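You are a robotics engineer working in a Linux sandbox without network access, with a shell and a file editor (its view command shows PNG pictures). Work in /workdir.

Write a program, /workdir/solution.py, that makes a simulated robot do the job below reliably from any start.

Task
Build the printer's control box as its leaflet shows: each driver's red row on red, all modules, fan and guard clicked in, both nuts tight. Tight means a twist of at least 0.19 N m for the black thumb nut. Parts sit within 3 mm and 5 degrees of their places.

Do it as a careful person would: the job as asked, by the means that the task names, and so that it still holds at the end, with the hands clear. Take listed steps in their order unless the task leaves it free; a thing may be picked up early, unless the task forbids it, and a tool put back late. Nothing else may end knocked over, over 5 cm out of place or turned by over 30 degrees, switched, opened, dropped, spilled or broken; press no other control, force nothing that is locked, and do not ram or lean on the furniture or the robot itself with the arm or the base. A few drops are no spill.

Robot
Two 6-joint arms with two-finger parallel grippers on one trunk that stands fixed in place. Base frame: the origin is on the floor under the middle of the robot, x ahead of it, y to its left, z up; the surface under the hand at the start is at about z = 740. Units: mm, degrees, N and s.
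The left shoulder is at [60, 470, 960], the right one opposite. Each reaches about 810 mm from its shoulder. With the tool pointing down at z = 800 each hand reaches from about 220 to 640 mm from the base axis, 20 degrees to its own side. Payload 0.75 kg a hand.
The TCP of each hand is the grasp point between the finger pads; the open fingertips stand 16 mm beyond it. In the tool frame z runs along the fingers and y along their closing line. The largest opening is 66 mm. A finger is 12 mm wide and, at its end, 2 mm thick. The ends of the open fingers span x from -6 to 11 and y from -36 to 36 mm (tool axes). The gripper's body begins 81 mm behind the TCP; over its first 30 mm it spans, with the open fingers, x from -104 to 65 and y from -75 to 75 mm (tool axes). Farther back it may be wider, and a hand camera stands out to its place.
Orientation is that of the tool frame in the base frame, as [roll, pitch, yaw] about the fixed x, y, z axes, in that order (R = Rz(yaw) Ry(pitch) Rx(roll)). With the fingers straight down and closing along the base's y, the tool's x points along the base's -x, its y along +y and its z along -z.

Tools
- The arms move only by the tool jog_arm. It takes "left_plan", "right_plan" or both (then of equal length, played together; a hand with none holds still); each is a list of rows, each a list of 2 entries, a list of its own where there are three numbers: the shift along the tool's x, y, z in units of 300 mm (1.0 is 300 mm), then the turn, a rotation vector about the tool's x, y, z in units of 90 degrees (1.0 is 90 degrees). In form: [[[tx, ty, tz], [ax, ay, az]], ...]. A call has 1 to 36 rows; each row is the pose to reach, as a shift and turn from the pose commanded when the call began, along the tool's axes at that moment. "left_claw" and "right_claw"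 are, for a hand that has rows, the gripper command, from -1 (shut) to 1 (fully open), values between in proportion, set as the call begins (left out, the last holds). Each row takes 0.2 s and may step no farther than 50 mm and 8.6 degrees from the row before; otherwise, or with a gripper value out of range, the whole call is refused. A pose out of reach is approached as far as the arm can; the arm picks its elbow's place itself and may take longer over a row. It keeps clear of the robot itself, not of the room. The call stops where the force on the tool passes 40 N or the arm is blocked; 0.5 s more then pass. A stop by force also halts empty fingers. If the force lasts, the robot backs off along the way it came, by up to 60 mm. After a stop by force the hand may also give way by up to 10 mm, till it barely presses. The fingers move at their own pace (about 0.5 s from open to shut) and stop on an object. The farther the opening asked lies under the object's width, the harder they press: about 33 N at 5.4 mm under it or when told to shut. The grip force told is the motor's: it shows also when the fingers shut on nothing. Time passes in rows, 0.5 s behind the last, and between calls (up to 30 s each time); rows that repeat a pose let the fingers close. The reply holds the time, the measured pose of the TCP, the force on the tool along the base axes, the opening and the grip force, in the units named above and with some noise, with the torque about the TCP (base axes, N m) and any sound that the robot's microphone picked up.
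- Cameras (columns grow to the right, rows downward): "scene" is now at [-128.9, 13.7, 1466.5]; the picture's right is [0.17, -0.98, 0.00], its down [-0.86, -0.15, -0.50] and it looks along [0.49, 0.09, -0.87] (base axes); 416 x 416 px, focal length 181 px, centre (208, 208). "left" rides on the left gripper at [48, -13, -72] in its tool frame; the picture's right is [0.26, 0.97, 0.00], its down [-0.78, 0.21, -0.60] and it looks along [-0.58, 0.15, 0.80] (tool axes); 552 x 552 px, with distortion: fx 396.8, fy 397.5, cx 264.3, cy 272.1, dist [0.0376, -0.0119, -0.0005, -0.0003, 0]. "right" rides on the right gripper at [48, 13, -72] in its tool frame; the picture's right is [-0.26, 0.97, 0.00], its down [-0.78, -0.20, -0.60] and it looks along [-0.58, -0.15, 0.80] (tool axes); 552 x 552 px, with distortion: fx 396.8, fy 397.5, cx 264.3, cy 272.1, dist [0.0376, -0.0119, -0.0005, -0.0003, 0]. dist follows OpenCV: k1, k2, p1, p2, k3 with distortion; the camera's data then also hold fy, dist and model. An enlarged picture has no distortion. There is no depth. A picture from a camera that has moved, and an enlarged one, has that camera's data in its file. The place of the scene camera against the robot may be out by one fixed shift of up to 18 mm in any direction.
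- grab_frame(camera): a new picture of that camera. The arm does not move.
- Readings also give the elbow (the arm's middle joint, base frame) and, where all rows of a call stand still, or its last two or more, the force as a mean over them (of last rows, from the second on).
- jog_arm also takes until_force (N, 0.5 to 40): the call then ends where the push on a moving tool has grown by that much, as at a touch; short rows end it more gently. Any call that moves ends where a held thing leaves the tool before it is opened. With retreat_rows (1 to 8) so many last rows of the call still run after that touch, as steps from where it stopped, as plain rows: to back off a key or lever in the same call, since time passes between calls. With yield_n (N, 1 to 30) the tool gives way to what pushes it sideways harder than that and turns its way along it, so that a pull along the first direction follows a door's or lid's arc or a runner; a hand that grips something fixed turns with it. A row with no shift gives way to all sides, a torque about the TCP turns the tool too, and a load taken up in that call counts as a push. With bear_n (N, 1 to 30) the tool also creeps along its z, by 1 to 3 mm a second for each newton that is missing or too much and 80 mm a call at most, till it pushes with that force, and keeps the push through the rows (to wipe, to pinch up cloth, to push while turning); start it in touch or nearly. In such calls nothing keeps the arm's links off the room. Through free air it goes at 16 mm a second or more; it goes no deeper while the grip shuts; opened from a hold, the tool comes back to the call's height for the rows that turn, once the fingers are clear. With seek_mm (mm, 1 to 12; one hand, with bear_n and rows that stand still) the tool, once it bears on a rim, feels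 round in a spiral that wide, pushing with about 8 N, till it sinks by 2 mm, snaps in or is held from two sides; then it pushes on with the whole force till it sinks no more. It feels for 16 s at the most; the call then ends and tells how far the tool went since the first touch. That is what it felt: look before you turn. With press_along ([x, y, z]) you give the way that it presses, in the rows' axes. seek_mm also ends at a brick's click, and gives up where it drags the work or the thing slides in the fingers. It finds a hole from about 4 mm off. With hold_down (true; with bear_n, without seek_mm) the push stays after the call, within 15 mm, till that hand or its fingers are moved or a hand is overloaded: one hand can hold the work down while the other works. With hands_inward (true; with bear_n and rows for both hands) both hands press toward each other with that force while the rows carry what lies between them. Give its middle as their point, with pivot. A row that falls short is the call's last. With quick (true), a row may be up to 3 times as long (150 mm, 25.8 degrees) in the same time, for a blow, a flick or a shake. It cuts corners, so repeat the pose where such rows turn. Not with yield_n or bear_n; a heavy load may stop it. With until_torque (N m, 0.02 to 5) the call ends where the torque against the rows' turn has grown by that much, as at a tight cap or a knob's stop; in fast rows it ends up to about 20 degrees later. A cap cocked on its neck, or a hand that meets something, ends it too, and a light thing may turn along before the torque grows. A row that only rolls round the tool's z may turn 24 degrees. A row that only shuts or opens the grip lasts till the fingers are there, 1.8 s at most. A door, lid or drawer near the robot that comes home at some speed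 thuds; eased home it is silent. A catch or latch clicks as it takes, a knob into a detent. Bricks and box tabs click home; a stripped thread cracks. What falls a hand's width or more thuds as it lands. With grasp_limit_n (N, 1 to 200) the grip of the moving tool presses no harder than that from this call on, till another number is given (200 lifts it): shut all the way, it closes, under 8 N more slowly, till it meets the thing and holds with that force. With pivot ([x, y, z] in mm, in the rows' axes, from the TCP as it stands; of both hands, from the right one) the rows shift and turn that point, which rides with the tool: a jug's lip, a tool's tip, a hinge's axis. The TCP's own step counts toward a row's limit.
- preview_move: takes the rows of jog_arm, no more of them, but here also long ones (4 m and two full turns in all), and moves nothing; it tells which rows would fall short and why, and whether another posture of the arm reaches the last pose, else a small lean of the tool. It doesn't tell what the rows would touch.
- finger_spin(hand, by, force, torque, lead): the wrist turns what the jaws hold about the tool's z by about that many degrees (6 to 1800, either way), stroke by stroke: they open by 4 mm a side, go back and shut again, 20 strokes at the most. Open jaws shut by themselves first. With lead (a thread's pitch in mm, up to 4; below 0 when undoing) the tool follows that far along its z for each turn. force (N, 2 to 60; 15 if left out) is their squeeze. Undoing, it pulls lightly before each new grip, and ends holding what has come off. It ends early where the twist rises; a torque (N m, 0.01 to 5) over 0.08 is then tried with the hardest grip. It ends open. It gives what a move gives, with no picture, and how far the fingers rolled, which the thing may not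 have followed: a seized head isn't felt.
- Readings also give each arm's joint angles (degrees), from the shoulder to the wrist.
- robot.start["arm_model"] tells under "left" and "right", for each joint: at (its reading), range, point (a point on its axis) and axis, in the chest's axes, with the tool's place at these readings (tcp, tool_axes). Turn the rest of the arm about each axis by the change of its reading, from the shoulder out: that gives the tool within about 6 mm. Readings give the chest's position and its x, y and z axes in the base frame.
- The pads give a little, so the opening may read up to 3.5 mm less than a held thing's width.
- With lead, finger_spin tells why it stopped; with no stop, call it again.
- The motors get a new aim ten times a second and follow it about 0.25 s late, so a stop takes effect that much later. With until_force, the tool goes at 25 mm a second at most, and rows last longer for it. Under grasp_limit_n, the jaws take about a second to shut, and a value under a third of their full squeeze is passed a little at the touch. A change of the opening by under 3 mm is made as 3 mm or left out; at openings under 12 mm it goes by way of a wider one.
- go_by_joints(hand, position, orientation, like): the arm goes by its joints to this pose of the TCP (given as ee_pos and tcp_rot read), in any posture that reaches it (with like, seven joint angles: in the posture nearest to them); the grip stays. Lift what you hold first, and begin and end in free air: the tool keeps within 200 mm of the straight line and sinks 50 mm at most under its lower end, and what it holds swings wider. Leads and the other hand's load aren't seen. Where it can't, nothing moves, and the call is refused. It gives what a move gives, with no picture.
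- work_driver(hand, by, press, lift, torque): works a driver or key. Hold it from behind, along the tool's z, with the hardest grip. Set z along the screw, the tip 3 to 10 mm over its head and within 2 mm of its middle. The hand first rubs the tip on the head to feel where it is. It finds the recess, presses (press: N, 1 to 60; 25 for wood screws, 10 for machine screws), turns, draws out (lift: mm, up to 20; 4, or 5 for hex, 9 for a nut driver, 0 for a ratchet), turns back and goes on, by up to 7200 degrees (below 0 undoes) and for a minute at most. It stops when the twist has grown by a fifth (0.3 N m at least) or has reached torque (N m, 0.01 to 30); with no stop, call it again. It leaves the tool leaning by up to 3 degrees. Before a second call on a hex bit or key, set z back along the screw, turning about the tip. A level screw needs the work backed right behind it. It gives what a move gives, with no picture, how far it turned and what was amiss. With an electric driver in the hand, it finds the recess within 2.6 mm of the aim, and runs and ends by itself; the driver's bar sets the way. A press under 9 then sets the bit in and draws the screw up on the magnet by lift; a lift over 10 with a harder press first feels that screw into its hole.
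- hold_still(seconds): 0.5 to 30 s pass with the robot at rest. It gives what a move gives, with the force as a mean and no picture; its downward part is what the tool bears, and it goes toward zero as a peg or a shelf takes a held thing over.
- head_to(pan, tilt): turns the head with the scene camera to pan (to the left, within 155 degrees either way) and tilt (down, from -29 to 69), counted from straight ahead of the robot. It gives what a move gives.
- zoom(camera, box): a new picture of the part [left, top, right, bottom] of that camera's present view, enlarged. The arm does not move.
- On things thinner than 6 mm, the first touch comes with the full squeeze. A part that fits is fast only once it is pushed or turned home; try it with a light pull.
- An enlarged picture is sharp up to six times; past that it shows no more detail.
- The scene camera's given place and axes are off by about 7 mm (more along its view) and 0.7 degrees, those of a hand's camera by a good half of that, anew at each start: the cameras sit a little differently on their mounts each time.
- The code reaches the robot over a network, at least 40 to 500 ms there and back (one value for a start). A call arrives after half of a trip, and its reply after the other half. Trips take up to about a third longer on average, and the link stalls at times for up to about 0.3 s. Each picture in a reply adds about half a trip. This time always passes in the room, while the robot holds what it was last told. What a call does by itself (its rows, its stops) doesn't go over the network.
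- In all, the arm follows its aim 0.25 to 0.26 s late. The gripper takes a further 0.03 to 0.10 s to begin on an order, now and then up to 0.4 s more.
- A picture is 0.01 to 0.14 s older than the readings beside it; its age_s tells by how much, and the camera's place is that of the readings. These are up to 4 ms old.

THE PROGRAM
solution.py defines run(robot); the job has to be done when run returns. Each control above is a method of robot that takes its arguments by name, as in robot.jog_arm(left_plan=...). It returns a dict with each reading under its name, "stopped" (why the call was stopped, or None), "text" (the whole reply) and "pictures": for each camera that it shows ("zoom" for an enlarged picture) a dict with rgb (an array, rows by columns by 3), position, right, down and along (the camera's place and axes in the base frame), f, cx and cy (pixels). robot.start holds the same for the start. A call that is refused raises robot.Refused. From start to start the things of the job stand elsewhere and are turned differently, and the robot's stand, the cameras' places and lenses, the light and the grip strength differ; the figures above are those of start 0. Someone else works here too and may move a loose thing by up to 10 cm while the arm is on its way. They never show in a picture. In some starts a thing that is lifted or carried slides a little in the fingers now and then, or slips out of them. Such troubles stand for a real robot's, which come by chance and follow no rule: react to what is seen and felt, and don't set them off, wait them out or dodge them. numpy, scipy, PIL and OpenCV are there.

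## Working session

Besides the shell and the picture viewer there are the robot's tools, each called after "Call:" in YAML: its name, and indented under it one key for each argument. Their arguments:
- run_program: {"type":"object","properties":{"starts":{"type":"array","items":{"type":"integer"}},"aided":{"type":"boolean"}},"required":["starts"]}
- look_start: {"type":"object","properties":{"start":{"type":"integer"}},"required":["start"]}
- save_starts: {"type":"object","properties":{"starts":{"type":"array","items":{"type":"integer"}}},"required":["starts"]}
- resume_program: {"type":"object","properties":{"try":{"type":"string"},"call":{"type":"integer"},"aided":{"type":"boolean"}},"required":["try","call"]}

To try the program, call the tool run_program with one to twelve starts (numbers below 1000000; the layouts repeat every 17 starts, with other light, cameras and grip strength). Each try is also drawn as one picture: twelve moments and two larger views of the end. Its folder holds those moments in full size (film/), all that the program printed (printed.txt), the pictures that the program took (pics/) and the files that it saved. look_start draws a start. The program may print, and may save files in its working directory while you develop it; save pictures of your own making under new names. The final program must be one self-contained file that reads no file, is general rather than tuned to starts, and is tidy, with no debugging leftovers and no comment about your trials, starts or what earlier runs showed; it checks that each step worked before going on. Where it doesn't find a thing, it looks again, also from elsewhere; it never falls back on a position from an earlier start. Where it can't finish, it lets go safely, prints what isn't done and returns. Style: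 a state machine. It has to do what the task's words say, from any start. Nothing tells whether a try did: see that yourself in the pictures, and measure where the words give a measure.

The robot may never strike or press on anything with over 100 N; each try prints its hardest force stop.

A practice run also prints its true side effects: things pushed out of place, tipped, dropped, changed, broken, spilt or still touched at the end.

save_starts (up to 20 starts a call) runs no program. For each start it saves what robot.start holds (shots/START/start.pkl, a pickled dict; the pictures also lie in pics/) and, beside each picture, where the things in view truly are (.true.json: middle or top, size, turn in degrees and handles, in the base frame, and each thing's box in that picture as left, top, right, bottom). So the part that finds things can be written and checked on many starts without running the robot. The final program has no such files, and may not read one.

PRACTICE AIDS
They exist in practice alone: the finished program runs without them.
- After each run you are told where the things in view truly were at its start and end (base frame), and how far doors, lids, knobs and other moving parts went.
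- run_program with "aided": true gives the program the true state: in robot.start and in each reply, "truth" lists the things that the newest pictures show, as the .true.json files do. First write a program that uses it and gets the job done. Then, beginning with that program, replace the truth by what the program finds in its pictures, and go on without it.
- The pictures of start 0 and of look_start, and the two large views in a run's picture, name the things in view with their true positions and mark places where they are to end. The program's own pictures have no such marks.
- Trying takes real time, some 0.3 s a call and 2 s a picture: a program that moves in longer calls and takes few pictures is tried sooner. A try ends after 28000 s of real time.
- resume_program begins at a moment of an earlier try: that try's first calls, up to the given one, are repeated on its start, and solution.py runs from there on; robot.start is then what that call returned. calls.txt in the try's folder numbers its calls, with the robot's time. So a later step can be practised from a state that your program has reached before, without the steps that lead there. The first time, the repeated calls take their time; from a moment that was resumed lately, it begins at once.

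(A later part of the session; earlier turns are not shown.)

```bash
cd /workdir; cat src/d_vision.py src/e_fingers.py
```

```text
# ---------------------------------------------------------------- fitting models to pictures

TONES = np.array([[0.33, 0.33, 0.33], [0.7, -0.7, 0.0], [-0.35, -0.35, 0.7]], 'f4').T


class Picture:
    """A picture without distortion, from a camera at the pose `at`."""

    def __init__(self, data, at):
        self.f, self.centre, self.at = data['f'], np.array([data['cx'], data['cy']]) - 0.5, at
        self.rgb = data['rgb']
        self.size = self.rgb.shape[0]
        self.tones = self.rgb.astype('f4') @ TONES
        self.clear = np.ones(self.rgb.shape[:2], np.uint8)
        self.reliefs = {}

    def within(self, frame):
        """The same picture for poses that are given in this frame."""
        other = copy.copy(self)
        other.at = inv(frame) @ self.at
        return other

    def project(self, T, points):
        X = apply(inv(self.at) @ T, points)
        return X[:, :2] / np.maximum(X[:, 2:], 1.0) * self.f + self.centre

    def rays(self, pixels):
        return np.c_[(pixels - self.centre) / self.f, np.ones(len(pixels))] @ self.at[:3, :3].T

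    def shows(self, pixels, margin=3):
        inside = ((pixels > margin) & (pixels < self.size - 1 - margin)).all(1)
        cell = np.clip(pixels, 0, self.size - 1).astype(int)
        return inside & (self.clear[cell[:, 1], cell[:, 0]] > 0)

    def trace(self, things, pixels):
        """Depth, colour and index of the thing (a shape with its pose) that each pixel should show."""
        rays = self.rays(pixels)
        depth, colour = np.full(len(rays), np.inf), np.tile(np.array(WOOD, float), (len(rays), 1))
        index = np.full(len(rays), -1)
        for k, (shape, T) in enumerate(things):
            d, c = shape.cast(apply(inv(T), self.at[:3, 3]), rays @ T[:3, :3])
            nearer = d < depth
            depth[nearer], colour[nearer], index[nearer] = d[nearer], c[nearer], k
        return depth, colour, index

    def motion(self, T, points):
        """How the points' pixels move with a step of T (see nudged): an N x 2 x 6 array."""
        arm = points @ T[:3, :3].T
        X = (arm + T[:3, 3] - self.at[:3, 3]) @ self.at[:3, :3]
        lens = np.zeros((len(X), 2, 3))
        lens[:, 0, 0] = lens[:, 1, 1] = 1
        lens[:, :, 2] = -X[:, :2] / X[:, 2:]
        lens = lens @ self.at[:3, :3].T * (self.f / X[:, 2])[:, None, None]
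        return np.concatenate([lens, np.cross(arm[:, None], lens) * np.pi / 180], axis=2)

    def outline(self, shape, T):
        """The box (left, top, right, bottom) that holds the shape's image."""
        pixels = self.project(T, shape.corners().reshape(-1, 3))
        return np.r_[pixels.min(0), pixels.max(0)]

    def hide(self, T, points, margin):
        """Leave out the convex patch that the points span, and margin pixels round it."""
        hull = cv2.convexHull(np.clip(self.project(T, points), -20000, 20000).astype(np.int32))
        cv2.fillConvexPoly(self.clear, hull, 0)
        cv2.polylines(self.clear, [hull], True, 0, 2 * int(margin) + 1)
        self.reliefs = {}

    def relief(self, factor, width):
        if (factor, width) not in self.reliefs:
            size = self.size // factor
            crop = slice(0, size * factor)
            tones = cv2.resize(self.tones[crop, crop], (size, size), interpolation=cv2.INTER_AREA)
            clear = cv2.resize(self.clear[crop, crop] * 255, (size, size), interpolation=cv2.INTER_AREA) > 250
            self.reliefs[factor, width] = relief(tones, clear, width)
        return self.reliefs[factor, width]


def relief(tones, clear, width):
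    """Local contrast, levelled so that no bright spot outweighs the rest."""
    weight = clear.astype('f4')[..., None]
    tones = tones * weight

    def mean(sigma):
        return cv2.GaussianBlur(tones, (0, 0), sigma) / (cv2.GaussianBlur(weight, (0, 0), sigma)[..., None] + 1e-3)

    detail = (mean(0.8) - mean(width)) * weight
    return detail / np.sqrt((detail ** 2).sum(2, keepdims=True) + 12.0 ** 2)


def sketch(pic, things, factor, width, beyond=0):
    """The relief that the first thing should give in the shrunk picture, with its corner and 3-D points."""
    shape, T = things[0]
    size = pic.size // factor
    box = (pic.outline(shape, T) / factor + (-6, -6, 7, 7)).astype(int)
    left, top, right, bottom = np.clip(box, -beyond, size + beyond)
    if right - left < 14 or bottom - top < 14:
        return None
    rows, columns = np.mgrid[top:bottom, left:right]
    pixels = (np.c_[columns.ravel(), rows.ravel()] + 0.5) * factor - 0.5
    depth, colour, index = pic.trace(things, pixels)
    own = (index == 0).reshape(rows.shape)
    if own.sum() < 30:
        return None
    points = apply(inv(T), pic.at[:3, 3] + pic.rays(pixels) * np.where(index == 0, depth, 0)[:, None])
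    near = cv2.dilate(own.astype(np.uint8), np.ones((9, 9), np.uint8))
    tones = colour.astype('f4').reshape(*rows.shape, 3) @ TONES
    return relief(tones, np.ones_like(own), width) * near[..., None], np.array([left, top]), points.reshape(*rows.shape, 3), own


def solve_points(pic, T, points, pixels, prior, noise):
    """The pose near the prior (pose, spreads) that lays the points on the pixels."""
    for scale in (6, 3, 1.5, 1, 1):
        miss = pixels - pic.project(T, points)
        weight = 1 / (1 + (miss ** 2).sum(1) / (scale * noise) ** 2) / noise ** 2
        J = pic.motion(T, points)
        stiffness = np.diag(1 / np.asarray(prior[1], float) ** 2)
        T = nudged(T, np.linalg.solve(np.einsum('nki,n,nkj->ij', J, weight, J) + stiffness,
                                      np.einsum('nki,n,nk->i', J, weight, miss) + stiffness @ between(T, prior[0])))
    return T


def slide_match(pic, things, spread, reach, turns=(0,), sizes=(1,), detail=100):
    """Slide the first thing's sketch over the picture, by up to reach pixels.  Gives its pose and the likeness."""
    shape, T = things[0]
    box = pic.outline(shape, T)
    factor = int(np.clip(round(max(box[2:] - box[:2]) / detail), 1, 4))
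    steps = int(min(reach, pic.size) / factor) + 1
    drawn = sketch(pic, things, factor, 4.0, min(steps, 40))
    if drawn is None:
        return T, 0.0
    pattern, corner, points, own = drawn
    seen = pic.relief(factor, 4.0)
    pad = steps + 41
    seen = cv2.copyMakeBorder(seen, pad, pad, pad, pad, cv2.BORDER_CONSTANT)
    height, width = own.shape
    left, top = corner + pad - steps
    window = seen[top:top + height + 2 * steps, left:left + width + 2 * steps]
    best = (-1.0, None)
    for turn in turns:
        for size in sizes:
            warp = cv2.getRotationMatrix2D((width / 2, height / 2), turn, size)
            warped = cv2.warpAffine(pattern, warp, (width, height))
            _, score, _, where = cv2.minMaxLoc(cv2.matchTemplate(window, warped, cv2.TM_CCORR))
            score /= np.sqrt((warped ** 2).sum() * (pattern ** 2).sum()) + 1e-6
            if score > best[0]:
                warp[:, 2] += corner + where - steps
                best = (score, warp)
    rows, columns = np.nonzero(own)
    some = np.linspace(0, len(rows) - 1, 40).astype(int)
    pixels = (np.c_[columns[some], rows[some], np.ones(40)] @ best[1].T + 0.5) * factor - 0.5
    chosen = points[rows[some], columns[some]]
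    start = nudged(T, np.r_[np.diff(pic.rays(np.array([pic.project(T, chosen).mean(0), pixels.mean(0)])), axis=0)[0]
                            * (inv(pic.at) @ T)[2, 3], 0, 0, 0])
    return solve_points(pic, start, chosen, pixels, (T, spread), 4.0 * factor), best[0]


def patch_match(pic, things, prior, factor, steps=5):
    """Refine the first thing's pose by sliding small patches of its sketch."""
    T = things[0][1]
    drawn = sketch(pic, things, factor, 3.0)
    if drawn is None:
        return T
    pattern, corner, points, own = drawn
    seen = cv2.copyMakeBorder(pic.relief(factor, 3.0), steps, steps, steps, steps, cv2.BORDER_CONSTANT)
    half = 10
    marks, pixels = [], []
    strength = cv2.cornerMinEigenVal(np.abs(pattern).sum(2) + pattern[..., 0] + pattern[..., 1], 9) * own
    for _ in range(60):
        _, peak, _, (column, row) = cv2.minMaxLoc(strength)
        if peak < 1e-3:
            break
        cv2.circle(strength, (column, row), 8, 0, -1)
        top, left = max(row - half, 0), max(column - half, 0)
        patch = pattern[top:row + half + 1, left:column + half + 1]
        y, x = top + corner[1], left + corner[0]
        window = seen[y:y + patch.shape[0] + 2 * steps, x:x + patch.shape[1] + 2 * steps]
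        _, score, _, where = cv2.minMaxLoc(cv2.matchTemplate(window, patch, cv2.TM_CCORR_NORMED))
        if score > 0.45:
            marks.append(points[row, column])
            pixels.append((corner + (column, row) + where - steps + 0.5) * factor - 0.5)
    if len(marks) < 4:
        return T
    return solve_points(pic, T, np.array(marks), np.array(pixels), prior, 0.8 * factor)


def visible_edges(pic, things, spacing):
    """The first thing's visible edge points, their normals in the picture, and the change of tone across them."""
    shape, T = things[0]
    points, ways = shape.edge_points(apply(inv(T), pic.at[:3, 3]), spacing / pic.f)
    pixels = pic.project(T, points)
    keep = np.nonzero(pic.shows(pixels))[0]
    depth = pic.trace(things, pixels[keep])[0]
    keep = keep[depth > apply(inv(pic.at) @ T, points[keep])[:, 2] - 0.15]
    across = unit(pic.project(T, points[keep] + 0.1 * ways[keep]) - pixels[keep])[:, ::-1] * (1, -1)
    colour = pic.trace(things, np.vstack([pixels[keep] + 1.2 * across, pixels[keep] - 1.2 * across]))[1]
    change = (colour[:len(keep)] - colour[len(keep):]) @ TONES
    marked = np.linalg.norm(change, axis=1) > 12
    return points[keep[marked]], across[marked], unit(change[marked]), keep[marked]


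def edge_profiles(pic, pixels, across, change, reach):
    """Along each normal, the peaks of the expected change of tone: their offsets and strengths (0 to 1)."""
    offsets = np.arange(-reach - 1.0, reach + 1.01, 0.5)
    line = pixels[:, None] + offsets[:, None] * across[:, None]
    tones = 0
    for side in (-1.5, 0, 1.5):
        where = (line + side * across[:, None, ::-1] * (1, -1)).astype('f4')
        tones = tones + cv2.remap(pic.tones, where, None, cv2.INTER_CUBIC, borderMode=cv2.BORDER_REPLICATE) / 3
    slope = (tones[:, 3:] - tones[:, :-3]) / 1.5
    rise = np.einsum('nkc,nc->nk', slope, change)
    size = np.linalg.norm(slope, axis=2) + 1e-6
    value = np.maximum(rise, 0) * np.sqrt(np.clip(rise / size, 0, 1))
    before, here, after = value[:, :-2], value[:, 1:-1], value[:, 2:]
    peak = (here > before) & (here >= after)
    where = offsets[1:-4] + 0.75 + 0.25 * (after - before) / np.maximum(2 * here - before - after, 1e-6) * peak
    return where, peak * here ** 2 / (here ** 2 + 5.0 ** 2)


def nearest_peaks(where, strength, expected, width):
    pick = np.argmax(strength * np.exp(-0.5 * ((where - expected[:, None]) / width) ** 2), axis=1)
    rows = np.arange(len(pick))
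    miss = where[rows, pick] - expected
    return miss, strength[rows, pick] / (1 + (miss / width) ** 2) ** 2


def edge_fit(pics, things, prior, reaches=(6, 3)):
    """Fit the first thing's edges.  Gives its pose, the share of edges found and the pose's stiffness."""
    shape, T = things[0]
    base = np.diag(1 / np.asarray(prior[1], float) ** 2)
    stiffness, share = base, 0.0
    for reach in reaches:
        rows = []
        for pic in pics:
            box = np.clip(pic.outline(shape, T), 0, pic.size)
            spacing = np.clip(max(box[2:] - box[:2]) / 50, 3, 8)
            points, across, change, _ = visible_edges(pic, [(shape, T)] + list(things[1:]), spacing)
            if len(points):
                rows.append((np.einsum('nk,nki->ni', across, pic.motion(T, points)),
                             *edge_profiles(pic, pic.project(T, points), across, change, reach)))
        if sum(len(row[0]) for row in rows) < 12:
            return T, 0.0, base
        J, where, strength = (np.vstack(part) for part in zip(*rows))
        step, trust = np.zeros(6), min(1.0, 150 / len(J))
        for width in np.geomspace(0.6 * reach, 0.8, 6):
            miss, weight = nearest_peaks(where, strength, J @ step, width)
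            stiffness = J.T @ (J * weight[:, None]) * trust + base
            step += np.linalg.solve(stiffness, J.T @ (weight * miss) * trust + base @ (between(T, prior[0]) - step))
        miss, weight = nearest_peaks(where, strength, J @ step, 1.5)
        T, share = nudged(T, step), weight.mean()
    return T, share, stiffness


def locate(pic, things, doubt, spread):
    """Fit the first thing, which may lie doubt mm from its given pose.  Gives its pose and the share of edges found."""
    shape, T = things[0]
    prior, others = (T, spread), list(things[1:])
    reach = doubt * pic.f / norm(T[:3, 3] - pic.at[:3, 3])
    if reach > 14:
        turn = min(2 * spread[5], 9)
        T, _ = slide_match(pic, things, spread, reach, (-turn, -turn / 2, 0, turn / 2, turn), (0.94, 1, 1.06))
    if reach > 5:
        box = np.clip(pic.outline(shape, T), 0, pic.size)
        factor = int(np.clip(max(box[2:] - box[:2]) / 130, 1, 3))
        for factor in (factor, max(factor - 1, 1 + (factor > 1))):
            T = patch_match(pic, [(shape, T)] + others, prior, factor)
    return edge_fit([pic], [(shape, T)] + others, prior)[:2]


# ---------------------------------------------------------------- the fingers as their own camera sees them

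MOUNTS = {'left': pose((48.2, -12.7, -73.9), rot((-31.16, -23.98, 72.44))),
          'right': pose((48.2, 13.3, -73.9), rot((-25.69, -33.37, 100.8)))}
TIP_X, TIP_Z = 2.1, 16.0
# Corners of a finger in the tool frame, with y counted outward from its pad.
TIP_FRONT, TIP_BACK, TIP_OUTER = (7.03, -0.06, 16), (-2.85, 0, 16.4), (7.03, 2.44, 16)
SHANK_OUTER, SHANK_BACK = (15.17, 19.65, -24), (-17.21, 3.95, -24)
BLADE = np.array([TIP_FRONT, TIP_BACK, TIP_OUTER, (-2.85, 2.5, 16.4), (17, 4.5, -33), (17, 23.5, -33), (-28, 6.5, -54), (-28, 25, -54)])
KNUCKLE = np.array([(x, y, z) for x, z in ((17, -33), (29, -41), (35, -52), (34, -61), (-28, -54)) for y in (4.5 - (z + 33) / 12, 28)])


def finger(points, side, gap):
    return np.asarray(points, float) * (1, side, 1) + (0, side * gap / 2, 0)


def hide_fingers(pic, tool, gap):
    for side in (-1, 1):
        for piece in (BLADE, KNUCKLE):
            pic.hide(tool, finger(piece, side, gap), 2 + pic.f / 300)


def lattice(low, high, spacing):
    return np.stack(np.meshgrid(*(np.linspace(a, b, int((b - a) / spacing) + 2) for a, b in zip(low, high))), 3).reshape(-1, 3)


def hand_points(mount, gap):
    """Points all over the fingers, the camera and the gripper's body, in the tool frame."""
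    share = np.r_[np.linspace(0, 0.5, 8), 0.65, 0.8, 1][:, None, None]
    blade = (BLADE[:4] + share * (BLADE[[4, 6, 5, 7]] - BLADE[:4])).reshape(-1, 3)
    fingers = [finger(np.vstack([blade, KNUCKLE]), side, gap) for side in (-1, 1)]
    return np.vstack(fingers + [apply(mount, lattice((-22, -22, -20), (22, 22, 0), 14)), lattice((-104, -75, -111), (65, 75, -81), 31)])


def finger_edges(gap):
    """Points on the fingers' outlines, the outlines' directions, and the way into the finger."""
    points, ways, inward = [], [], []
    for side in (-1, 1):
        for a, b, count, way_in in ((TIP_FRONT, TIP_BACK, 8, (0, 1, -1)), (TIP_BACK, SHANK_BACK, 16, (1, 1, 0)),
                                    (TIP_OUTER, SHANK_OUTER, 16, (-1, -1, 0))):
            a, b = finger([a, b], side, gap)
            points += list(a + (b - a) * np.linspace(0.1, 0.9, count)[:, None])
            ways += [unit(b - a)] * count
            inward += [np.multiply(way_in, (1, side, 1))] * count
    return np.array(points), np.array(ways), np.array(inward)


def fit_mount(shots, nominal):
    """The camera's pose on the tool, from (picture data, opening) pairs; and the share of edges found."""
    pics = [(Picture(data, nominal), gap) for data, gap in shots]
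    base = np.diag(1 / np.array([4, 4, 4, 0.4, 0.4, 0.4]) ** 2)
    brighter = unit((1, 0.1, -0.15))
    to_camera = nominal[:3, 3]
    frame = start = pose(to_camera)
    for reach in (40, 24, 12, 5, 3):
        rows = []
        for pic, gap in pics:
            points, ways, inward = finger_edges(gap)
            points = points - to_camera
            pixels = pic.project(frame, points)
            across = unit(pic.project(frame, points + 0.1 * ways) - pixels)[:, ::-1] * (1, -1)
            across *= -np.sign(((pic.project(frame, points + 0.1 * inward) - pixels) * across).sum(1))[:, None]
            where, strength = edge_profiles(pic, pixels, across, np.tile(brighter, (len(pixels), 1)), reach)
            inner = cv2.remap(pic.tones[..., 0], (pixels[:, None] + (where[..., None] - 3) * across[:, None]).astype('f4'), None, cv2.INTER_LINEAR)
            rows.append((np.einsum('nk,nki->ni', across, pic.motion(frame, points)), where,
                         strength * pic.shows(pixels)[:, None] / (1 + (inner / 70) ** 4)))
        J, where, strength = (np.vstack(part) for part in zip(*rows))
        step = np.zeros(6)
        for width in np.geomspace(0.7 * reach, 1.0, 10):
            miss, weight = nearest_peaks(where, strength, J @ step, width)
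            step += np.linalg.solve(J.T @ (J * weight[:, None]) + base, J.T @ (weight * miss) + base @ (between(frame, start) - step))
        frame = nudged(frame, step)
    return start @ inv(frame) @ nominal, nearest_peaks(where, strength, J @ step, 1.5)[1].mean()
```

```bash
cd /workdir; cat src/f_arm.py src/g_survey.py src/h_things.py
```

```text
# ---------------------------------------------------------------- the arms

JOINTS = [0, 1, 3, 4, 5, 6]
REACH, FOREARM, HAND_LENGTH = 600.0, 300.0, 200.0
# The elbow's place, out and up from the shoulder, a little before the shoulder meets its stop.
LOWEST_ELBOW = (299.5, 62.0)
TIP = np.array([TIP_X, 0.0, TIP_Z])
# How far the joints' zeros, the arm's foot and the fingers may lie from where they are read.
DOUBTS = np.r_[1.5, 1, 1, 3, 3, 3, 6, 6, 2, 0.3, 0.3, 2, 1, 2, 0.3, 0.3, 0.3]
# The joints' springs, in N m for a degree.
SPRINGS = np.array([2.0, 6.0, 10.0, 0.8, 1.8, 0.5])


class Trouble(Exception):
    """Something went other than planned."""


class Hopeless(Exception):
    """The job cannot be finished."""


def tool_axes(yaw, tilt=0.0):
    """The tool pointing down, leaning by tilt toward the compass direction yaw."""
    return rot((0, 0, yaw)) @ rot((0, -tilt, 0)) @ np.diag([-1.0, 1.0, -1.0])


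class Linkage:
    """The joints of one arm, as their readings place the tool."""

    def __init__(self, model, chest):
        self.points = np.array(model['point'])[JOINTS] + chest
        self.axes = unit(np.array(model['axis'])[JOINTS])
        self.zero = np.array(model['at'])[JOINTS]
        self.low, self.high = np.array(model['range'])[JOINTS].T
        self.tool = pose(model['tcp'] + chest, Rotation.from_matrix(np.transpose(model['tool_axes'])).as_matrix())

    def chain(self, q):
        """The tool's pose, and a point on each joint's axis with the axis."""
        T, points, axes = np.eye(4), [], []
        for point, axis, R in zip(self.points, self.axes, rot(self.axes * (q - self.zero)[:, None])):
            points.append(T[:3, :3] @ point + T[:3, 3])
            axes.append(T[:3, :3] @ axis)
            T = T @ pose(point - R @ point, R)
        return T @ self.tool, np.array(points), np.array(axes)

    def place(self, q):
        return self.chain(q)[0]

    def rates(self, q):
        """The tool's pose, and its step for a degree of each joint."""
        T, points, axes = self.chain(q)
        return T, np.vstack([np.cross(axes, T[:3, 3] - points).T * np.pi / 180, axes.T])

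    def solve(self, target, q):
        for _ in range(30):
            T, J = self.rates(q)
            miss = between(T, target)
            if norm(miss) < 0.005:
                break
            step = np.linalg.solve(J.T @ J + 1e-3 * np.eye(6), J.T @ miss)
            q = q + step * min(1.0, 25 / np.abs(step).max())
        return q


class Arm:
    """One arm with its camera.  Poses are those of the true tool, as far as the calibration knows it."""

    def __init__(self, robot, name):
        self.robot, self.name, self.side = robot, name, 1 if name == 'left' else -1
        self.linkage = Linkage(robot.start['arm_model'][name], np.array(robot.start['chest position']))
        self.shoulder = self.linkage.points[1]
        self.errors, self.mount, self.clicked = np.zeros(len(DOUBTS)), MOUNTS[name], False
        self.read(robot.start)
        self.aim = self.linkage.place(self.q)

    def read(self, reply):
        name = self.name
        reading = pose(reply[name + '_ee_pos'], Rotation.from_euler('xyz', reply[name + '_tcp_rot'], degrees=True).as_matrix())
        self.q = self.linkage.solve(reading, np.array(reply[name + '_joint angles'])[JOINTS])
        self.gap, self.force = reply[name + '_finger_gap'], np.array(reply[name + '_force'])
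        self.twist, self.reply = -reading[:3, 2] @ reply[name + '_torque'], reply

    def ends(self, errors):
        """The corrections at the arm's foot and at its fingers."""
        return (nudged(pose(self.shoulder), np.r_[errors[6:11], 0]) @ pose(-self.shoulder), nudged(np.eye(4), errors[11:]))

    def true(self, q, errors):
        foot, fingers = self.ends(errors)
        return foot @ self.linkage.place(q + errors[:6]) @ fingers

    @property
    def tool(self):
        return self.true(self.q, self.errors)

    pose = tool

    def joints(self, target, near):
        foot, fingers = self.ends(self.errors)
        reading = inv(foot) @ target @ inv(fingers)
        wrist = apply(reading, (0, 0, -HAND_LENGTH)) - self.shoulder
        reading[:3, 3] -= unit(wrist) * max(norm(wrist) - REACH - 3, 0)
        return self.linkage.solve(reading, near + self.errors[:6]) - self.errors[:6]

    def spare(self, target):
        """How much farther out the wrist could go, with the tool at the target."""
        x, y, z = apply(target, (0, 0, -HAND_LENGTH)) - self.shoulder
        limit = LOWEST_ELBOW[0] + np.sqrt(max(FOREARM ** 2 - max(LOWEST_ELBOW[1] - z, 0) ** 2, 0))
        return min(limit, np.sqrt(max(REACH ** 2 - z ** 2, 0))) - np.hypot(x, y)

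    def bearing(self, point):
        return np.degrees(np.arctan2(point[1] - self.shoulder[1], point[0] - self.shoulder[0]))

    def slack(self, q):
        """Gravity and friction keep each joint off its aim: the middle and half the width of that band."""
        T, points, axes = self.linkage.chain(q)
        elbow, hand = (np.array([points[2], apply(T, (0, 0, -160))]) - self.shoulder) @ np.cross(axes[1], UP)
        load = 0.0076 * elbow + 0.012 * hand
        low = np.array([-0.2, -0.35 - 0.3 * load, -0.75, -0.15, -0.25, -0.2])
        high = np.array([0.2, 0.3 - 0.075 * load, 0.15, 0.15, 0.25, 0.2])
        return (high + low) / 2, (high - low) / 2

    def lean(self):
        """Where each joint's aim lies in its band, from -1 to 1."""
        middle, half = self.slack(self.q)
        return np.clip((self.linkage.solve(self.aim, self.q) - self.q - middle) / half, -1, 1)

    def anchor(self, lean):
        """Take the aim to lie at these places in the bands."""
        middle, half = self.slack(self.q)
        self.aim = self.linkage.place(self.q + middle + lean * half)

    def call(self, control, **options):
        """Use a control that leaves the aim unknown."""
        self.read(getattr(self.robot, control)(**options))
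        self.anchor(0.0)
        return self.reply

    def send(self, rows, aim, **options):
        """Play rows that end at this aim."""
        self.read(self.robot.jog_arm(**{self.name + '_plan': rows}, **options))
        for sound in re.findall(r'\b(snap|click|pop)\b', self.reply['text']):
            self.clicked = sound != 'pop'
        stopped = self.reply['stopped']
        self.aim = self.linkage.place(self.q) if stopped else aim
        if stopped and 'torque grew' not in stopped:
            raise Trouble(f'the {self.name} arm was {stopped}')

    def jog(self, aims, claw=None):
        """Send the aims as rows."""
        path, last = [], self.aim
        for aim in aims:
            step = between(last, aim)
            count = int(max(norm(step[:3]) / 49, norm(step[3:]) / 8.4)) + 1
            path += [nudged(last, step * (k + 1) / count) for k in range(count)]
            last = aim
        options = {} if claw is None else {self.name + '_claw': float(np.clip(claw / 33 - 1, -1, 1))}
        for first in range(0, len(path), 36):
            steps = [inv(self.aim) @ aim for aim in path[first:first + 36]]
            self.send([[(step[:3, 3] / 300).tolist(), (rotvec(step) / 90).tolist()] for step in steps], self.aim @ steps[-1], **options)

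    def claw(self, gap):
        self.jog([self.aim] * 2, gap)

    def move(self, *targets, pace=40.0, claw=None, free=True):
        """Go through the targets along straight lines, at about pace mm a row; free means that nothing is touched."""
        start, q, lean, aims = self.tool, self.q, self.lean(), []
        for target in targets:
            step, before = between(start, target), q
            count = int(1.3 * max(norm(step[:3]) / pace, norm(step[3:]) * 6 / pace)) + 2
            for share in np.arange(1, count + 1) / count:
                last, q = q, self.joints(nudged(start, step * share * share * (3 - 2 * share)), q)
                lean = np.clip(lean + (q - last) / 0.15, -1, 1)
                middle, half = self.slack(q)
                aims.append(self.linkage.place(q + middle + lean * half))
            aims.append(aims[-1])
            start = target
        self.jog(aims, claw)
        if free:
            self.anchor(np.where((self.q - before) * lean > 0.7, lean, self.lean()))

    def slide(self, step, pace=6.0):
        """Shift the aim without a turn: joints that keep their direction then follow it exactly."""
        count = int(norm(step) / pace) + 1
        self.jog([shift(*step * min(k / count, 1)) @ self.aim for k in range(1, count + 2)])

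    def slant(self, target, height, drop=0.0):
        """A pose over the target, from which no joint has to turn back on the way to it and drop mm farther down."""
        wrist = apply(target, (0, 0, -HAND_LENGTH)) - self.shoulder
        out, span = unit(wrist * (1, 1, 0)), norm(wrist)
        rise, bend = wrist[2] / span, np.sqrt(max(606 ** 2 - span ** 2, 0)) / span
        outside = np.clip(0.5 * bend - rise, 0, 0.36) if drop > 9 and rise > 0.09 else -0.3 - max(rise, 0.06)
        return shift(*height * UP + min(height, 36) * (0.32 * self.side * np.cross(UP, out) + outside * out)) @ target

    def miss(self, target, point):
        return apply(target, point) - apply(self.tool, point)

    def hover(self, target, drop=0.0):
        self.move(self.slant(target, 38, drop), self.slant(target, 22, drop), pace=20)

    def close_in(self, target, point, drop=0.0):
        """Come down the slant till a point of the tool is where the target has it.  Gives the miss sideways."""
        short = shift(*(self.slant(target, 1, drop) - target)[:2, 3]) @ target
        for height in (11, 5, 1.8, 0):
            self.slide(self.miss(self.slant(short, height, drop), point))
        return norm(self.miss(short, point)[:2])

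    def wiggle(self, force, point, width, twist):
        """Have the joints' springs push a point of the tool straight down, while waist and wrist stir it by width mm."""
        T, J = self.linkage.rates(self.q)
        middle, half = self.slack(self.q)
        sink = J[2] + np.radians(np.cross(J[3:].T, T[:3, :3] @ point)[:, 2])
        push = between(self.aim, self.linkage.place(self.q + middle + half * (0, 1, 0, 0, 0, 0) - force * np.degrees(sink) / 1000 / SPRINGS))
        swing = half + np.r_[width / np.linalg.norm(J[:3, :5], axis=0).clip(1), twist]
        steps = []
        for k in range(1, 21):
            stir = np.array([np.sin(0.9 * k), 0, 0, 0, np.cos(0.9 * k), np.sin(1.3 * k)]) * np.clip(min((k - 2) / 8, (20 - k) / 3), 0, 1)
            steps.append(push * min(k / 3, 1) + J @ (swing * stir))
        self.jog([nudged(self.aim, step) for step in steps])

    def roll(self, angle, pace, **options):
        """Turn the last joint alone, clockwise as seen from behind.  Tells whether it got all the way."""
        count = int(abs(angle) / pace) + 1
        rows = [[[0, 0, 0], [0, 0, angle / 90 * min(k / count, 1)]] for k in range(1, count + 3)]
        self.send(rows, self.aim @ spin(angle), **options)
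        return not self.reply['stopped']

    def rest(self, claw=None, lean=0.0):
        """Take the strain out of the joints, so that the hand stays put.  With lean up to 1 it tends downward."""
        middle, half = self.slack(self.q)
        step = between(self.aim, self.linkage.place(self.q + middle + half * (0, lean, 0, 0, 0, 0)))
        self.jog([nudged(self.aim, step * share) for share in (0.5, 1)], claw)

    def shot(self):
        return self.robot.zoom(camera=self.name, box=[0, 0, 552, 552])['pictures']['zoom']

    def picture(self):
        reply = self.robot.zoom(camera=self.name, box=[0, 0, 552, 552])
        if self.name + '_ee_pos' in reply:
            self.read(reply)
        pic = Picture(reply['pictures']['zoom'], self.tool @ self.mount)
        hide_fingers(pic, self.tool, self.gap)
        return pic

    def vantage(self, target, point):
        """A pose well over the target, drawn back till the camera has the point in view."""
        T = self.slant(target, 70)
        back = unit(T[:3, 0] * (1, 1, 0))
        return shift(*back * max(apply(inv(T), point)[0] - 10, 0) / (back @ T[:3, 0])) @ T

    def viewpoint(self, point, heading, tilt, distance):
        """The pose from which the camera has the point just ahead of the fingertips."""
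        R = tool_axes(heading, tilt)
        sight = unit(np.array([TIP_X + 16, 0, TIP_Z]) - self.mount[:3, 3])
        return pose(point - R @ (self.mount[:3, 3] + distance * sight), R)


def calibrate(arms, sightings):
    """Fit the arms' errors and the things' places to the sightings: (arm, joints, thing, its pose in the tool frame)."""
    things = list(dict.fromkeys(thing for _, _, thing, _ in sightings))
    count = len(DOUBTS) * len(arms)

    def unpack(x):
        places = {thing: thing.pose @ flat(a, b, 0, yaw) for thing, (a, b, yaw) in zip(things, x[count:].reshape(-1, 3))}
        return dict(zip(arms, x[:count].reshape(len(arms), -1))), places

    def misfit(x):
        errors, places = unpack(x)
        misses = [between(places[thing], arm.true(q, errors[arm]) @ seen) / (0.5, 0.5, 0.5, 0.25, 0.25, 0.15)
                  for arm, q, thing, seen in sightings]
        return np.r_[np.ravel(misses), x / np.r_[np.tile(DOUBTS, len(arms)), np.tile((8, 8, 2), len(things))]]

    start = np.r_[np.ravel([arm.errors for arm in arms]), np.zeros(3 * len(things))]
    errors, places = unpack(least_squares(misfit, start, loss='soft_l1', xtol=1e-3, max_nfev=10).x)
    for arm in arms:
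        arm.errors = errors[arm]
    return places


# ---------------------------------------------------------------- the table as the head camera sees it

NEAR, FAR, RIGHT, LEFT = 190.0, 730.0, -350.0, 480.0


def camera_pose(data):
    axes = np.column_stack([data['right'], data['down'], data['along']])
    return pose(data['position'], Rotation.from_matrix(axes).as_matrix())


def top_view(pics):
    """The pictures of one camera as a single one that looks straight down, with a pixel for each mm of table."""
    x, y, z = pics[0].at[:3, 3]
    size = 960
    data = {'f': z - TABLE, 'cx': LEFT + 60 - y, 'cy': FAR + 190 - x, 'rgb': np.zeros((size, size, 3), np.uint8)}
    at = pose((x, y, z), [[0, -1, 0], [-1, 0, 0], [0, 0, -1]])
    rows, columns = np.mgrid[:size, :size]
    ground = at[:3, 3] + data['f'] * Picture(data, at).rays(np.c_[columns.ravel(), rows.ravel()])
    total, count = np.zeros((size, size, 3), 'f4'), np.zeros((size, size, 1), 'f4')
    for pic in pics:
        where = pic.project(np.eye(4), ground).reshape(size, size, 2).astype('f4')
        weight = np.maximum(np.minimum(where - 1, pic.size - 2 - where).min(2, keepdims=True), 0) ** 2
        total += weight * cv2.remap(pic.rgb, where, None, cv2.INTER_CUBIC)
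        count += weight
    view = Picture(dict(data, rgb=(total / (count + 1e-6)).astype(np.uint8)), at)
    view.clear = (count[..., 0] > 0).astype(np.uint8)
    return view


def colour_match(pic, things):
    """How well the hue and the brightness of the first thing agree with the picture, from 0 to 1."""
    box = np.clip(pic.outline(*things[0]), 0, pic.size)
    pixels = np.stack(np.meshgrid(np.linspace(box[0], box[2], 30), np.linspace(box[1], box[3], 30)), 2).reshape(-1, 2)
    pixels = pixels[pic.shows(pixels)]
    _, colour, index = pic.trace(things, pixels)
    if (index == 0).sum() < 10:
        return 0.0
    seen = pic.rgb[pixels[:, 1].round().astype(int), pixels[:, 0].round().astype(int)]
    ratio = np.log(seen[index == 0].mean(0) + 20) - np.log(colour[index == 0].mean(0) + 20)
    return float(np.exp(-0.5 * (((ratio - ratio.mean()) ** 2).sum() / 0.3 ** 2 + (ratio.mean() + 0.25) ** 2 / 0.5 ** 2)))


def search(view, shape, attitudes):
    """The best place for the shape in the top view, in any of the attitudes (poses over the origin), and its merit."""
    level = (500, 500, 0.1, 0.1, 0.1, 30)
    found = []
    for x in np.linspace(NEAR, FAR, 5)[1::2]:
        for y in np.linspace(RIGHT, LEFT, 7)[1::2]:
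            for attitude in attitudes:
                found.append(slide_match(view, [(shape, shift(x, y) @ attitude)], level, 140, detail=40))
    best, tried = (None, 0.0), []
    for T, _ in sorted(found, key=lambda entry: -entry[1]):
        if len(tried) >= 6 or any(norm(between(T, other) / (15, 15, 1, 20, 20, 20)) < 1 for other in tried):
            continue
        tried.append(T)
        T, _ = slide_match(view, [(shape, T)], level, 15, np.arange(-9, 10, 3))
        T, share, _ = edge_fit([view], [(shape, T)], (T, (10, 10, 0.1, 0.1, 0.1, 10)), (4, 2))
        _, likeness = slide_match(view, [(shape, T)], level, 1)
        merit = (share * max(likeness, 0) * colour_match(view, [(shape, T)])) ** (1 / 3)
        if merit > best[1]:
            best = (T, merit)
    return best


# ---------------------------------------------------------------- the things on the table

FACING = range(-135, -44, 15)


class Thing:
    """A rigid thing.  Its base is the thing or the arm that carries it, or None on the table."""

    def __init__(self, name, shape, yaws=FACING, stand=0.0):
        self.name, self.shape, self.yaws, self.stand = name, shape, yaws, stand
        self.base, self.local = None, None

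    def put(self, base, local):
        self.base, self.local = base, local
        return self

    @property
    def pose(self):
        return self.local if self.base is None else self.base.pose @ self.local

    @property
    def root(self):
        return self.base.root if isinstance(self.base, Thing) else self

    @property
    def offset(self):
        """The pose on the lowest thing of its stack."""
        return np.eye(4) if self.root is self else self.base.offset @ self.local

    def found_at(self, T):
        """Move the whole stack that this thing belongs to."""
        self.root.local = T @ inv(self.offset)

    def levelled(self):
        """The pose, if the lowest thing of its stack stands squarely on the table."""
        T = self.root.pose
        return flat(T[0, 3], T[1, 3], TABLE + self.root.stand, yaw_of(T)) @ self.offset


class Place:
    """A seat on a thing.  A part first meets it when entry mm higher, and fits it with any of the turns."""

    def __init__(self, home, seat, entry=0.0, turns=(0,)):
        self.home, self.seat, self.entry, self.turns = home, shift(*seat), entry, turns

    @property
    def pose(self):
        return self.home.pose @ self.seat


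class Part(Thing):
    """A thing to be fitted."""

    def hold_by(self, floor, top, width, headings, centre=(0, 0), tip=TIP):
        """The fingers take it between floor and top, leaning toward one of the headings."""
        self.floor, self.top, self.width, self.headings, self.centre, self.tip = floor, top, width, headings, centre, tip
        self.opening = min(width + 14, 66)
        return self

    def belongs(self, *place):
        self.place, self.fitted, self.turned = Place(*place), False, 0.0
        return self

    def grip(self, heading, tilt):
        """The tool's pose in the part's frame."""
        R, half = tool_axes(heading, tilt), (self.top - self.floor) / 2
        beyond = (half - 5 * np.sin(np.radians(tilt))) / np.cos(np.radians(tilt))
        if tilt > 45:
            beyond = min(beyond, 3.0)
        return pose((*self.centre, self.floor + half) + R @ (beyond * UP - self.tip), R)

    def touch(self, heading, tilt):
        """The tool's pose in the part's frame, with the fingertips on the near half of its top."""
        R = tool_axes(heading, tilt)
        return pose(rot((0, 0, heading)) @ (-self.width / 5, 0, self.top) - R @ TIP_FRONT, R)


def raised(T, height):
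    return shift(z=height) @ T
```

```bash
cd /workdir; cat src/i_bench.py
```

```text
# ---------------------------------------------------------------- the bench: what is where, and how to get there

CRUISE, SITE_X = TABLE + 110.0, 290.0
SQUARE, ROUND = range(0, 360, 90), range(0, 360, 15)
SEEN = 0.4


class Bench:

    def __init__(self, robot):
        self.robot = robot
        self.left, self.right = self.arms = [Arm(robot, 'left'), Arm(robot, 'right')]
        self.plate, self.holder = Thing('base plate', plate_shape()), Thing('module holder', holder_shape())
        self.strip, self.rest = Thing('sleeve strip', strip_shape(), range(0, 180, 15)), Thing('board rest', rest_shape())
        self.board = Part('main board', board_shape()).put(self.rest, shift(z=REST_TOP + BOARD_THICKNESS))
        self.board.hold_by(3, 22, 15.9, (0, 180), CAPACITOR).belongs(self.plate, (0, 0, BOARD_TOP), STUD_TOP - BOARD_TOP + BOARD_THICKNESS)
        self.modules = [Part(m.name, m.shape).put(self.holder, shift(*m.in_holder))
                        .hold_by(m.floor, m.shape.corners()[..., 2].max(), m.width, (0, 180))
                        .belongs(self.board, m.on_board, min(m.socket[2] - 1, 7)) for m in MODULES]
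        self.sleeves = [Part(f'{name} sleeve', sleeve_shape()).put(self.strip, shift(26 * side, 0, STRIP_TOP))
                        .hold_by(20, SLEEVE_LENGTH, 13.5, ROUND)
                        .belongs(self.board, (STUD_X * side, 0, 0), STUD_TOP - BOARD_TOP, ROUND)
                        for name, side in (('left', -1), ('right', 1))]
        self.hood = Part('hood', hood_shape()).hold_by(HOOD_ROOF + 1, COLLAR_TOP, 45.4, SQUARE)
        self.hood.belongs(self.plate, (0, 0, HOOD_FOOT), STUD_TOP - BOARD_TOP - SLEEVE_LENGTH)
        self.nuts = [Part(f'{name} nut', nut_shape(), [0]).hold_by(3, NUT_HEIGHT, 25.4, ROUND, tip=TIP * UP)
                     .belongs(self.hood, (STUD_X * side, 0, HOOD_ROOF), STUD_TOP - HOOD_FOOT - HOOD_ROOF, ROUND)
                     for name, side in (('left', -1), ('right', 1))]
        self.fan = Part('fan', fan_shape(), range(-135, -45, 15)).hold_by(10, FAN_HEIGHT, 40, SQUARE)
        self.fan.belongs(self.hood, (0, 0, HOOD_ROOF), COLLAR_TOP - HOOD_ROOF, SQUARE)
        self.guard = Part('fan guard', guard_shape(), range(-135, -45, 15)).hold_by(1.5, GUARD_HEIGHT, 45, SQUARE)
        self.guard.belongs(self.fan, (0, 0, FAN_HEIGHT - 7), 7, SQUARE)
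        self.parts = [self.board, *self.modules, *self.sleeves, self.hood, *self.nuts, self.fan, self.guard]
        self.things = [self.holder, self.plate, self.rest, self.strip, *self.parts]
        self.drift = np.eye(4)

    # ---- what is where

    def whole(self, thing, without=None):
        """The shape of a thing with all that it carries."""
        shape = Shape().add(thing.shape)
        for other in self.things:
            if other.base is thing and other is not without:
                shape.add(self.whole(other, without), other.local[:3, 3])
        return shape

    def scenery(self, without=None):
        """The shape and pose of each stack, leaving out one thing with all that it carries."""
        return [(self.whole(thing, without), thing.pose) for thing in self.things
                if thing.root is thing and thing is not without and thing.local is not None]

    def look(self, pic, thing, doubt):
        """Measure a thing that lies within doubt mm of where it is thought to be.  Tells whether it was seen."""
        spread = (doubt, doubt, 1.5, 0.5, 0.5, max(1, doubt / 4))
        T, share = locate(pic, [(self.whole(thing), thing.levelled())] + self.scenery(thing), doubt, spread)
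        if share > SEEN:
            thing.found_at(T)
        return share > SEEN

    def look_in_hand(self, pic, part):
        """Measure how the part lies in the fingers.  Tells whether it was seen."""
        tool = part.base.tool
        others = [(shape, inv(tool) @ T) for shape, T in self.scenery(part)]
        pic = pic.within(tool)
        T, share = locate(pic, [(part.shape, part.gripped)] + others, 2, (1.0, 0.5, 0.8, 0.7, 1.5, 1))
        if share < max(SEEN, 0.85 * part.likeness):
            slid = locate(pic, [(part.shape, part.local)] + others, 8, (5, 0.7, 5, 2, 8, 4))
            T, share = max((T, share), slid, key=lambda fit: fit[1])
        if share > SEEN:
            part.local, part.likeness = T, share
            if norm(between(part.gripped, T) / (1.5, 1.5, 1.5, 2, 2, 2)) > 1:
                part.gripped = T
        return share > SEEN

    def overview(self):
        data = self.robot.grab_frame(camera='scene')['pictures']['scene']
        whole = Picture(data, camera_pose(data))
        pics = []
        for x in (370, 640):
            for y in (370, 150, -50, -250):
                (u, v), = whole.project(np.eye(4), [(x, y, TABLE + 15)])
                half = 0.2 * whole.f
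                box = [int(u - half), int(v - half), int(u + half), int(v + half)]
                data = self.robot.zoom(camera='scene', box=box)['pictures']['zoom']
                pics.append(Picture(data, self.drift @ camera_pose(data)))
        return top_view(pics)

    def survey(self, things):
        """Find these things on the table with the head camera."""
        view = self.overview()
        for thing in things:
            thing.root.local = None
        for thing in things:
            for shape, T in self.scenery():
                for corners in shape.corners():
                    view.hide(T, corners, 1)
            thing.root.local = shift(z=TABLE)
            T, merit = search(view, self.whole(thing), [spin(yaw) @ thing.pose for yaw in thing.yaws])
            thing.found_at(T)

    def calibrate(self):
        """Learn how the cameras sit on the hands, and where the hands truly are for their readings."""
        sightings = []
        rough = {thing: thing.pose for thing in (self.board, self.holder, self.plate)}
        for arm, own in ((self.left, self.board), (self.right, self.holder)):
            shots = []
            for gap in (43, 23, 66):
                arm.claw(gap)
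                shots.append((arm.shot(), arm.gap))
            arm.mount, share = fit_mount(shots, MOUNTS[arm.name])
            views = ((own, 0, 0, 300), (own, -50, 0, 260), (own, 50, 10, 260), (own, 0, 30, 240), (own, -25, -10, 210),
                     (own, 70, 0, 220), (own, -70, 15, 280), (own, 25, 20, 200),
                     (self.plate, 0, 25, 300), (self.plate, 35, 10, 260), (self.plate, -35, 15, 240))
            for k, (thing, turn, tilt, distance) in enumerate(views):
                point = thing.pose[:3, 3]
                arm.move(arm.viewpoint(point, arm.bearing(point) + turn, tilt, distance))
                doubt = 45 if sum(s[0] is arm for s in sightings) < 3 or k == 8 else 10
                T, share = locate(arm.picture(), [(self.whole(thing), thing.pose)], doubt, (30, 30, 30, 4, 4, 4))
                if share > 0.35:
                    sightings.append((arm, arm.q, thing, inv(arm.tool) @ T))
                if k in (0, 2, 7, 10):
                    for seen, T in calibrate(self.arms, sightings).items():
                        seen.found_at(T)
            self.park(arm)
        self.drift = shift(*np.mean([thing.pose[:2, 3] - T[:2, 3] for thing, T in rough.items()], axis=0))
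        for thing in (self.hood, self.strip, self.fan, self.guard, *self.nuts):
            thing.found_at(self.drift @ thing.pose)

    # ---- moving about

    def travel(self, arm, *targets, claw=None):
        """Go to the first target at a height that clears everything, and on through the others."""
        hang = max([part.floor + 10 for part in self.parts if part.base is arm] + [0])
        ends = [raised(T, max(CRUISE + hang - apply(T, TIP)[2], 0)) for T in (arm.tool, targets[0])]
        arm.move(*ends, *targets, claw=claw)

    def park(self, arm):
        home = pose((220, 520 * arm.side, 1080), tool_axes(0))
        if norm(arm.miss(home, TIP)) > 60:
            self.travel(arm, home)

    def strain(self, arm, tool, hand, scenery):
        """How awkward a pose of the tool is, for the arm's reach and for the room round the hand."""
        spare, turn = arm.spare(tool), abs(wrap(yaw_of(tool @ pose(turn=tool_axes(0))) - arm.bearing(tool[:3, 3])))
        if spare < 0 or turn > 125:
            return np.inf
        points = apply(tool, hand)
        room = points[:, 2] - TABLE
        for shape, T in scenery:
            if norm(T[:3, 3] - tool[:3, 3]) < 300:
                room = np.minimum(room, shape.distance(apply(inv(T), points)))
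        needed = 1 + 0.05 * np.linalg.norm(hand - TIP, axis=1)
        tight = (needed / np.maximum(room, 0.01)).max()
        return np.inf if tight > 2 else 0.3 * max(30 - spare, 0) + 0.03 * turn + 10 * tight ** 2

    def plan(self, part, place, steepest=57):
        """The best arm, grip and turn with which to take the part and set it down at the place; or None."""
        best = (np.inf, None)
        scenery = self.scenery(part)
        for arm in self.arms:
            hand = hand_points(arm.mount, part.opening)
            for tilt in range(0, steepest + 1, 3):
                if 0.3 * tilt > best[0]:
                    break
                there = {}
                for heading in part.headings:
                    grip = part.grip(heading, tilt)
                    here = self.strain(arm, part.pose @ grip, hand, scenery) + 0.3 * tilt
                    for turn in place.turns if here < best[0] else ():
                        key = (heading + turn) % 360
                        if key not in there:
                            there[key] = self.strain(arm, place.pose @ spin(turn) @ grip, hand, scenery)
                        if here + there[key] < best[0]:
                            best = (here + there[key], (arm, grip, turn))
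        return best[1]

    def plan_rake(self, part):
        """The best arm and touch with which to draw a far part nearer; or None."""
        ways = [(arm, part.touch(arm.bearing(part.pose[:3, 3]) - yaw_of(part.pose), tilt), tilt) for arm in self.arms for tilt in range(15, 55, 3)]
        scenery = self.scenery(part)
        costs = [self.strain(arm, part.pose @ touch, hand_points(arm.mount, 0), scenery) + 0.3 * tilt for arm, touch, tilt in ways]
        return ways[np.argmin(costs)] if min(costs) < np.inf else None

    def site(self):
        """Where the plate can be pulled to, nearly straight forward, so that both hands reach all of it."""
        start = self.plate.levelled()
        rim = lattice((-102, -74, 3), (102, 74, 3), 12)
        others = self.scenery(self.plate)

        def end(swerve):
            way = start[:3, :3] @ rot((0, 0, swerve)) @ (0, -1, 0)
            return shift(*way * (SITE_X - start[0, 3]) / way[0]) @ start

        def cost(swerve):
            steps = [nudged(start, between(start, end(swerve)) * share) @ spin(0.4 * swerve * share) for share in (0.2, 0.4, 0.6, 0.8, 1)]
            rooms = [min(shape.distance(apply(inv(there) @ T, rim)).min() for shape, there in others) for T in steps]
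            return max(steps[-1][1, 3], 20) + 0.06 * swerve ** 2 + 2 * sum(max(18 - room, 0) ** 2 for room in rooms)

        return end(min(range(-15, 16, 3), key=cost))
```

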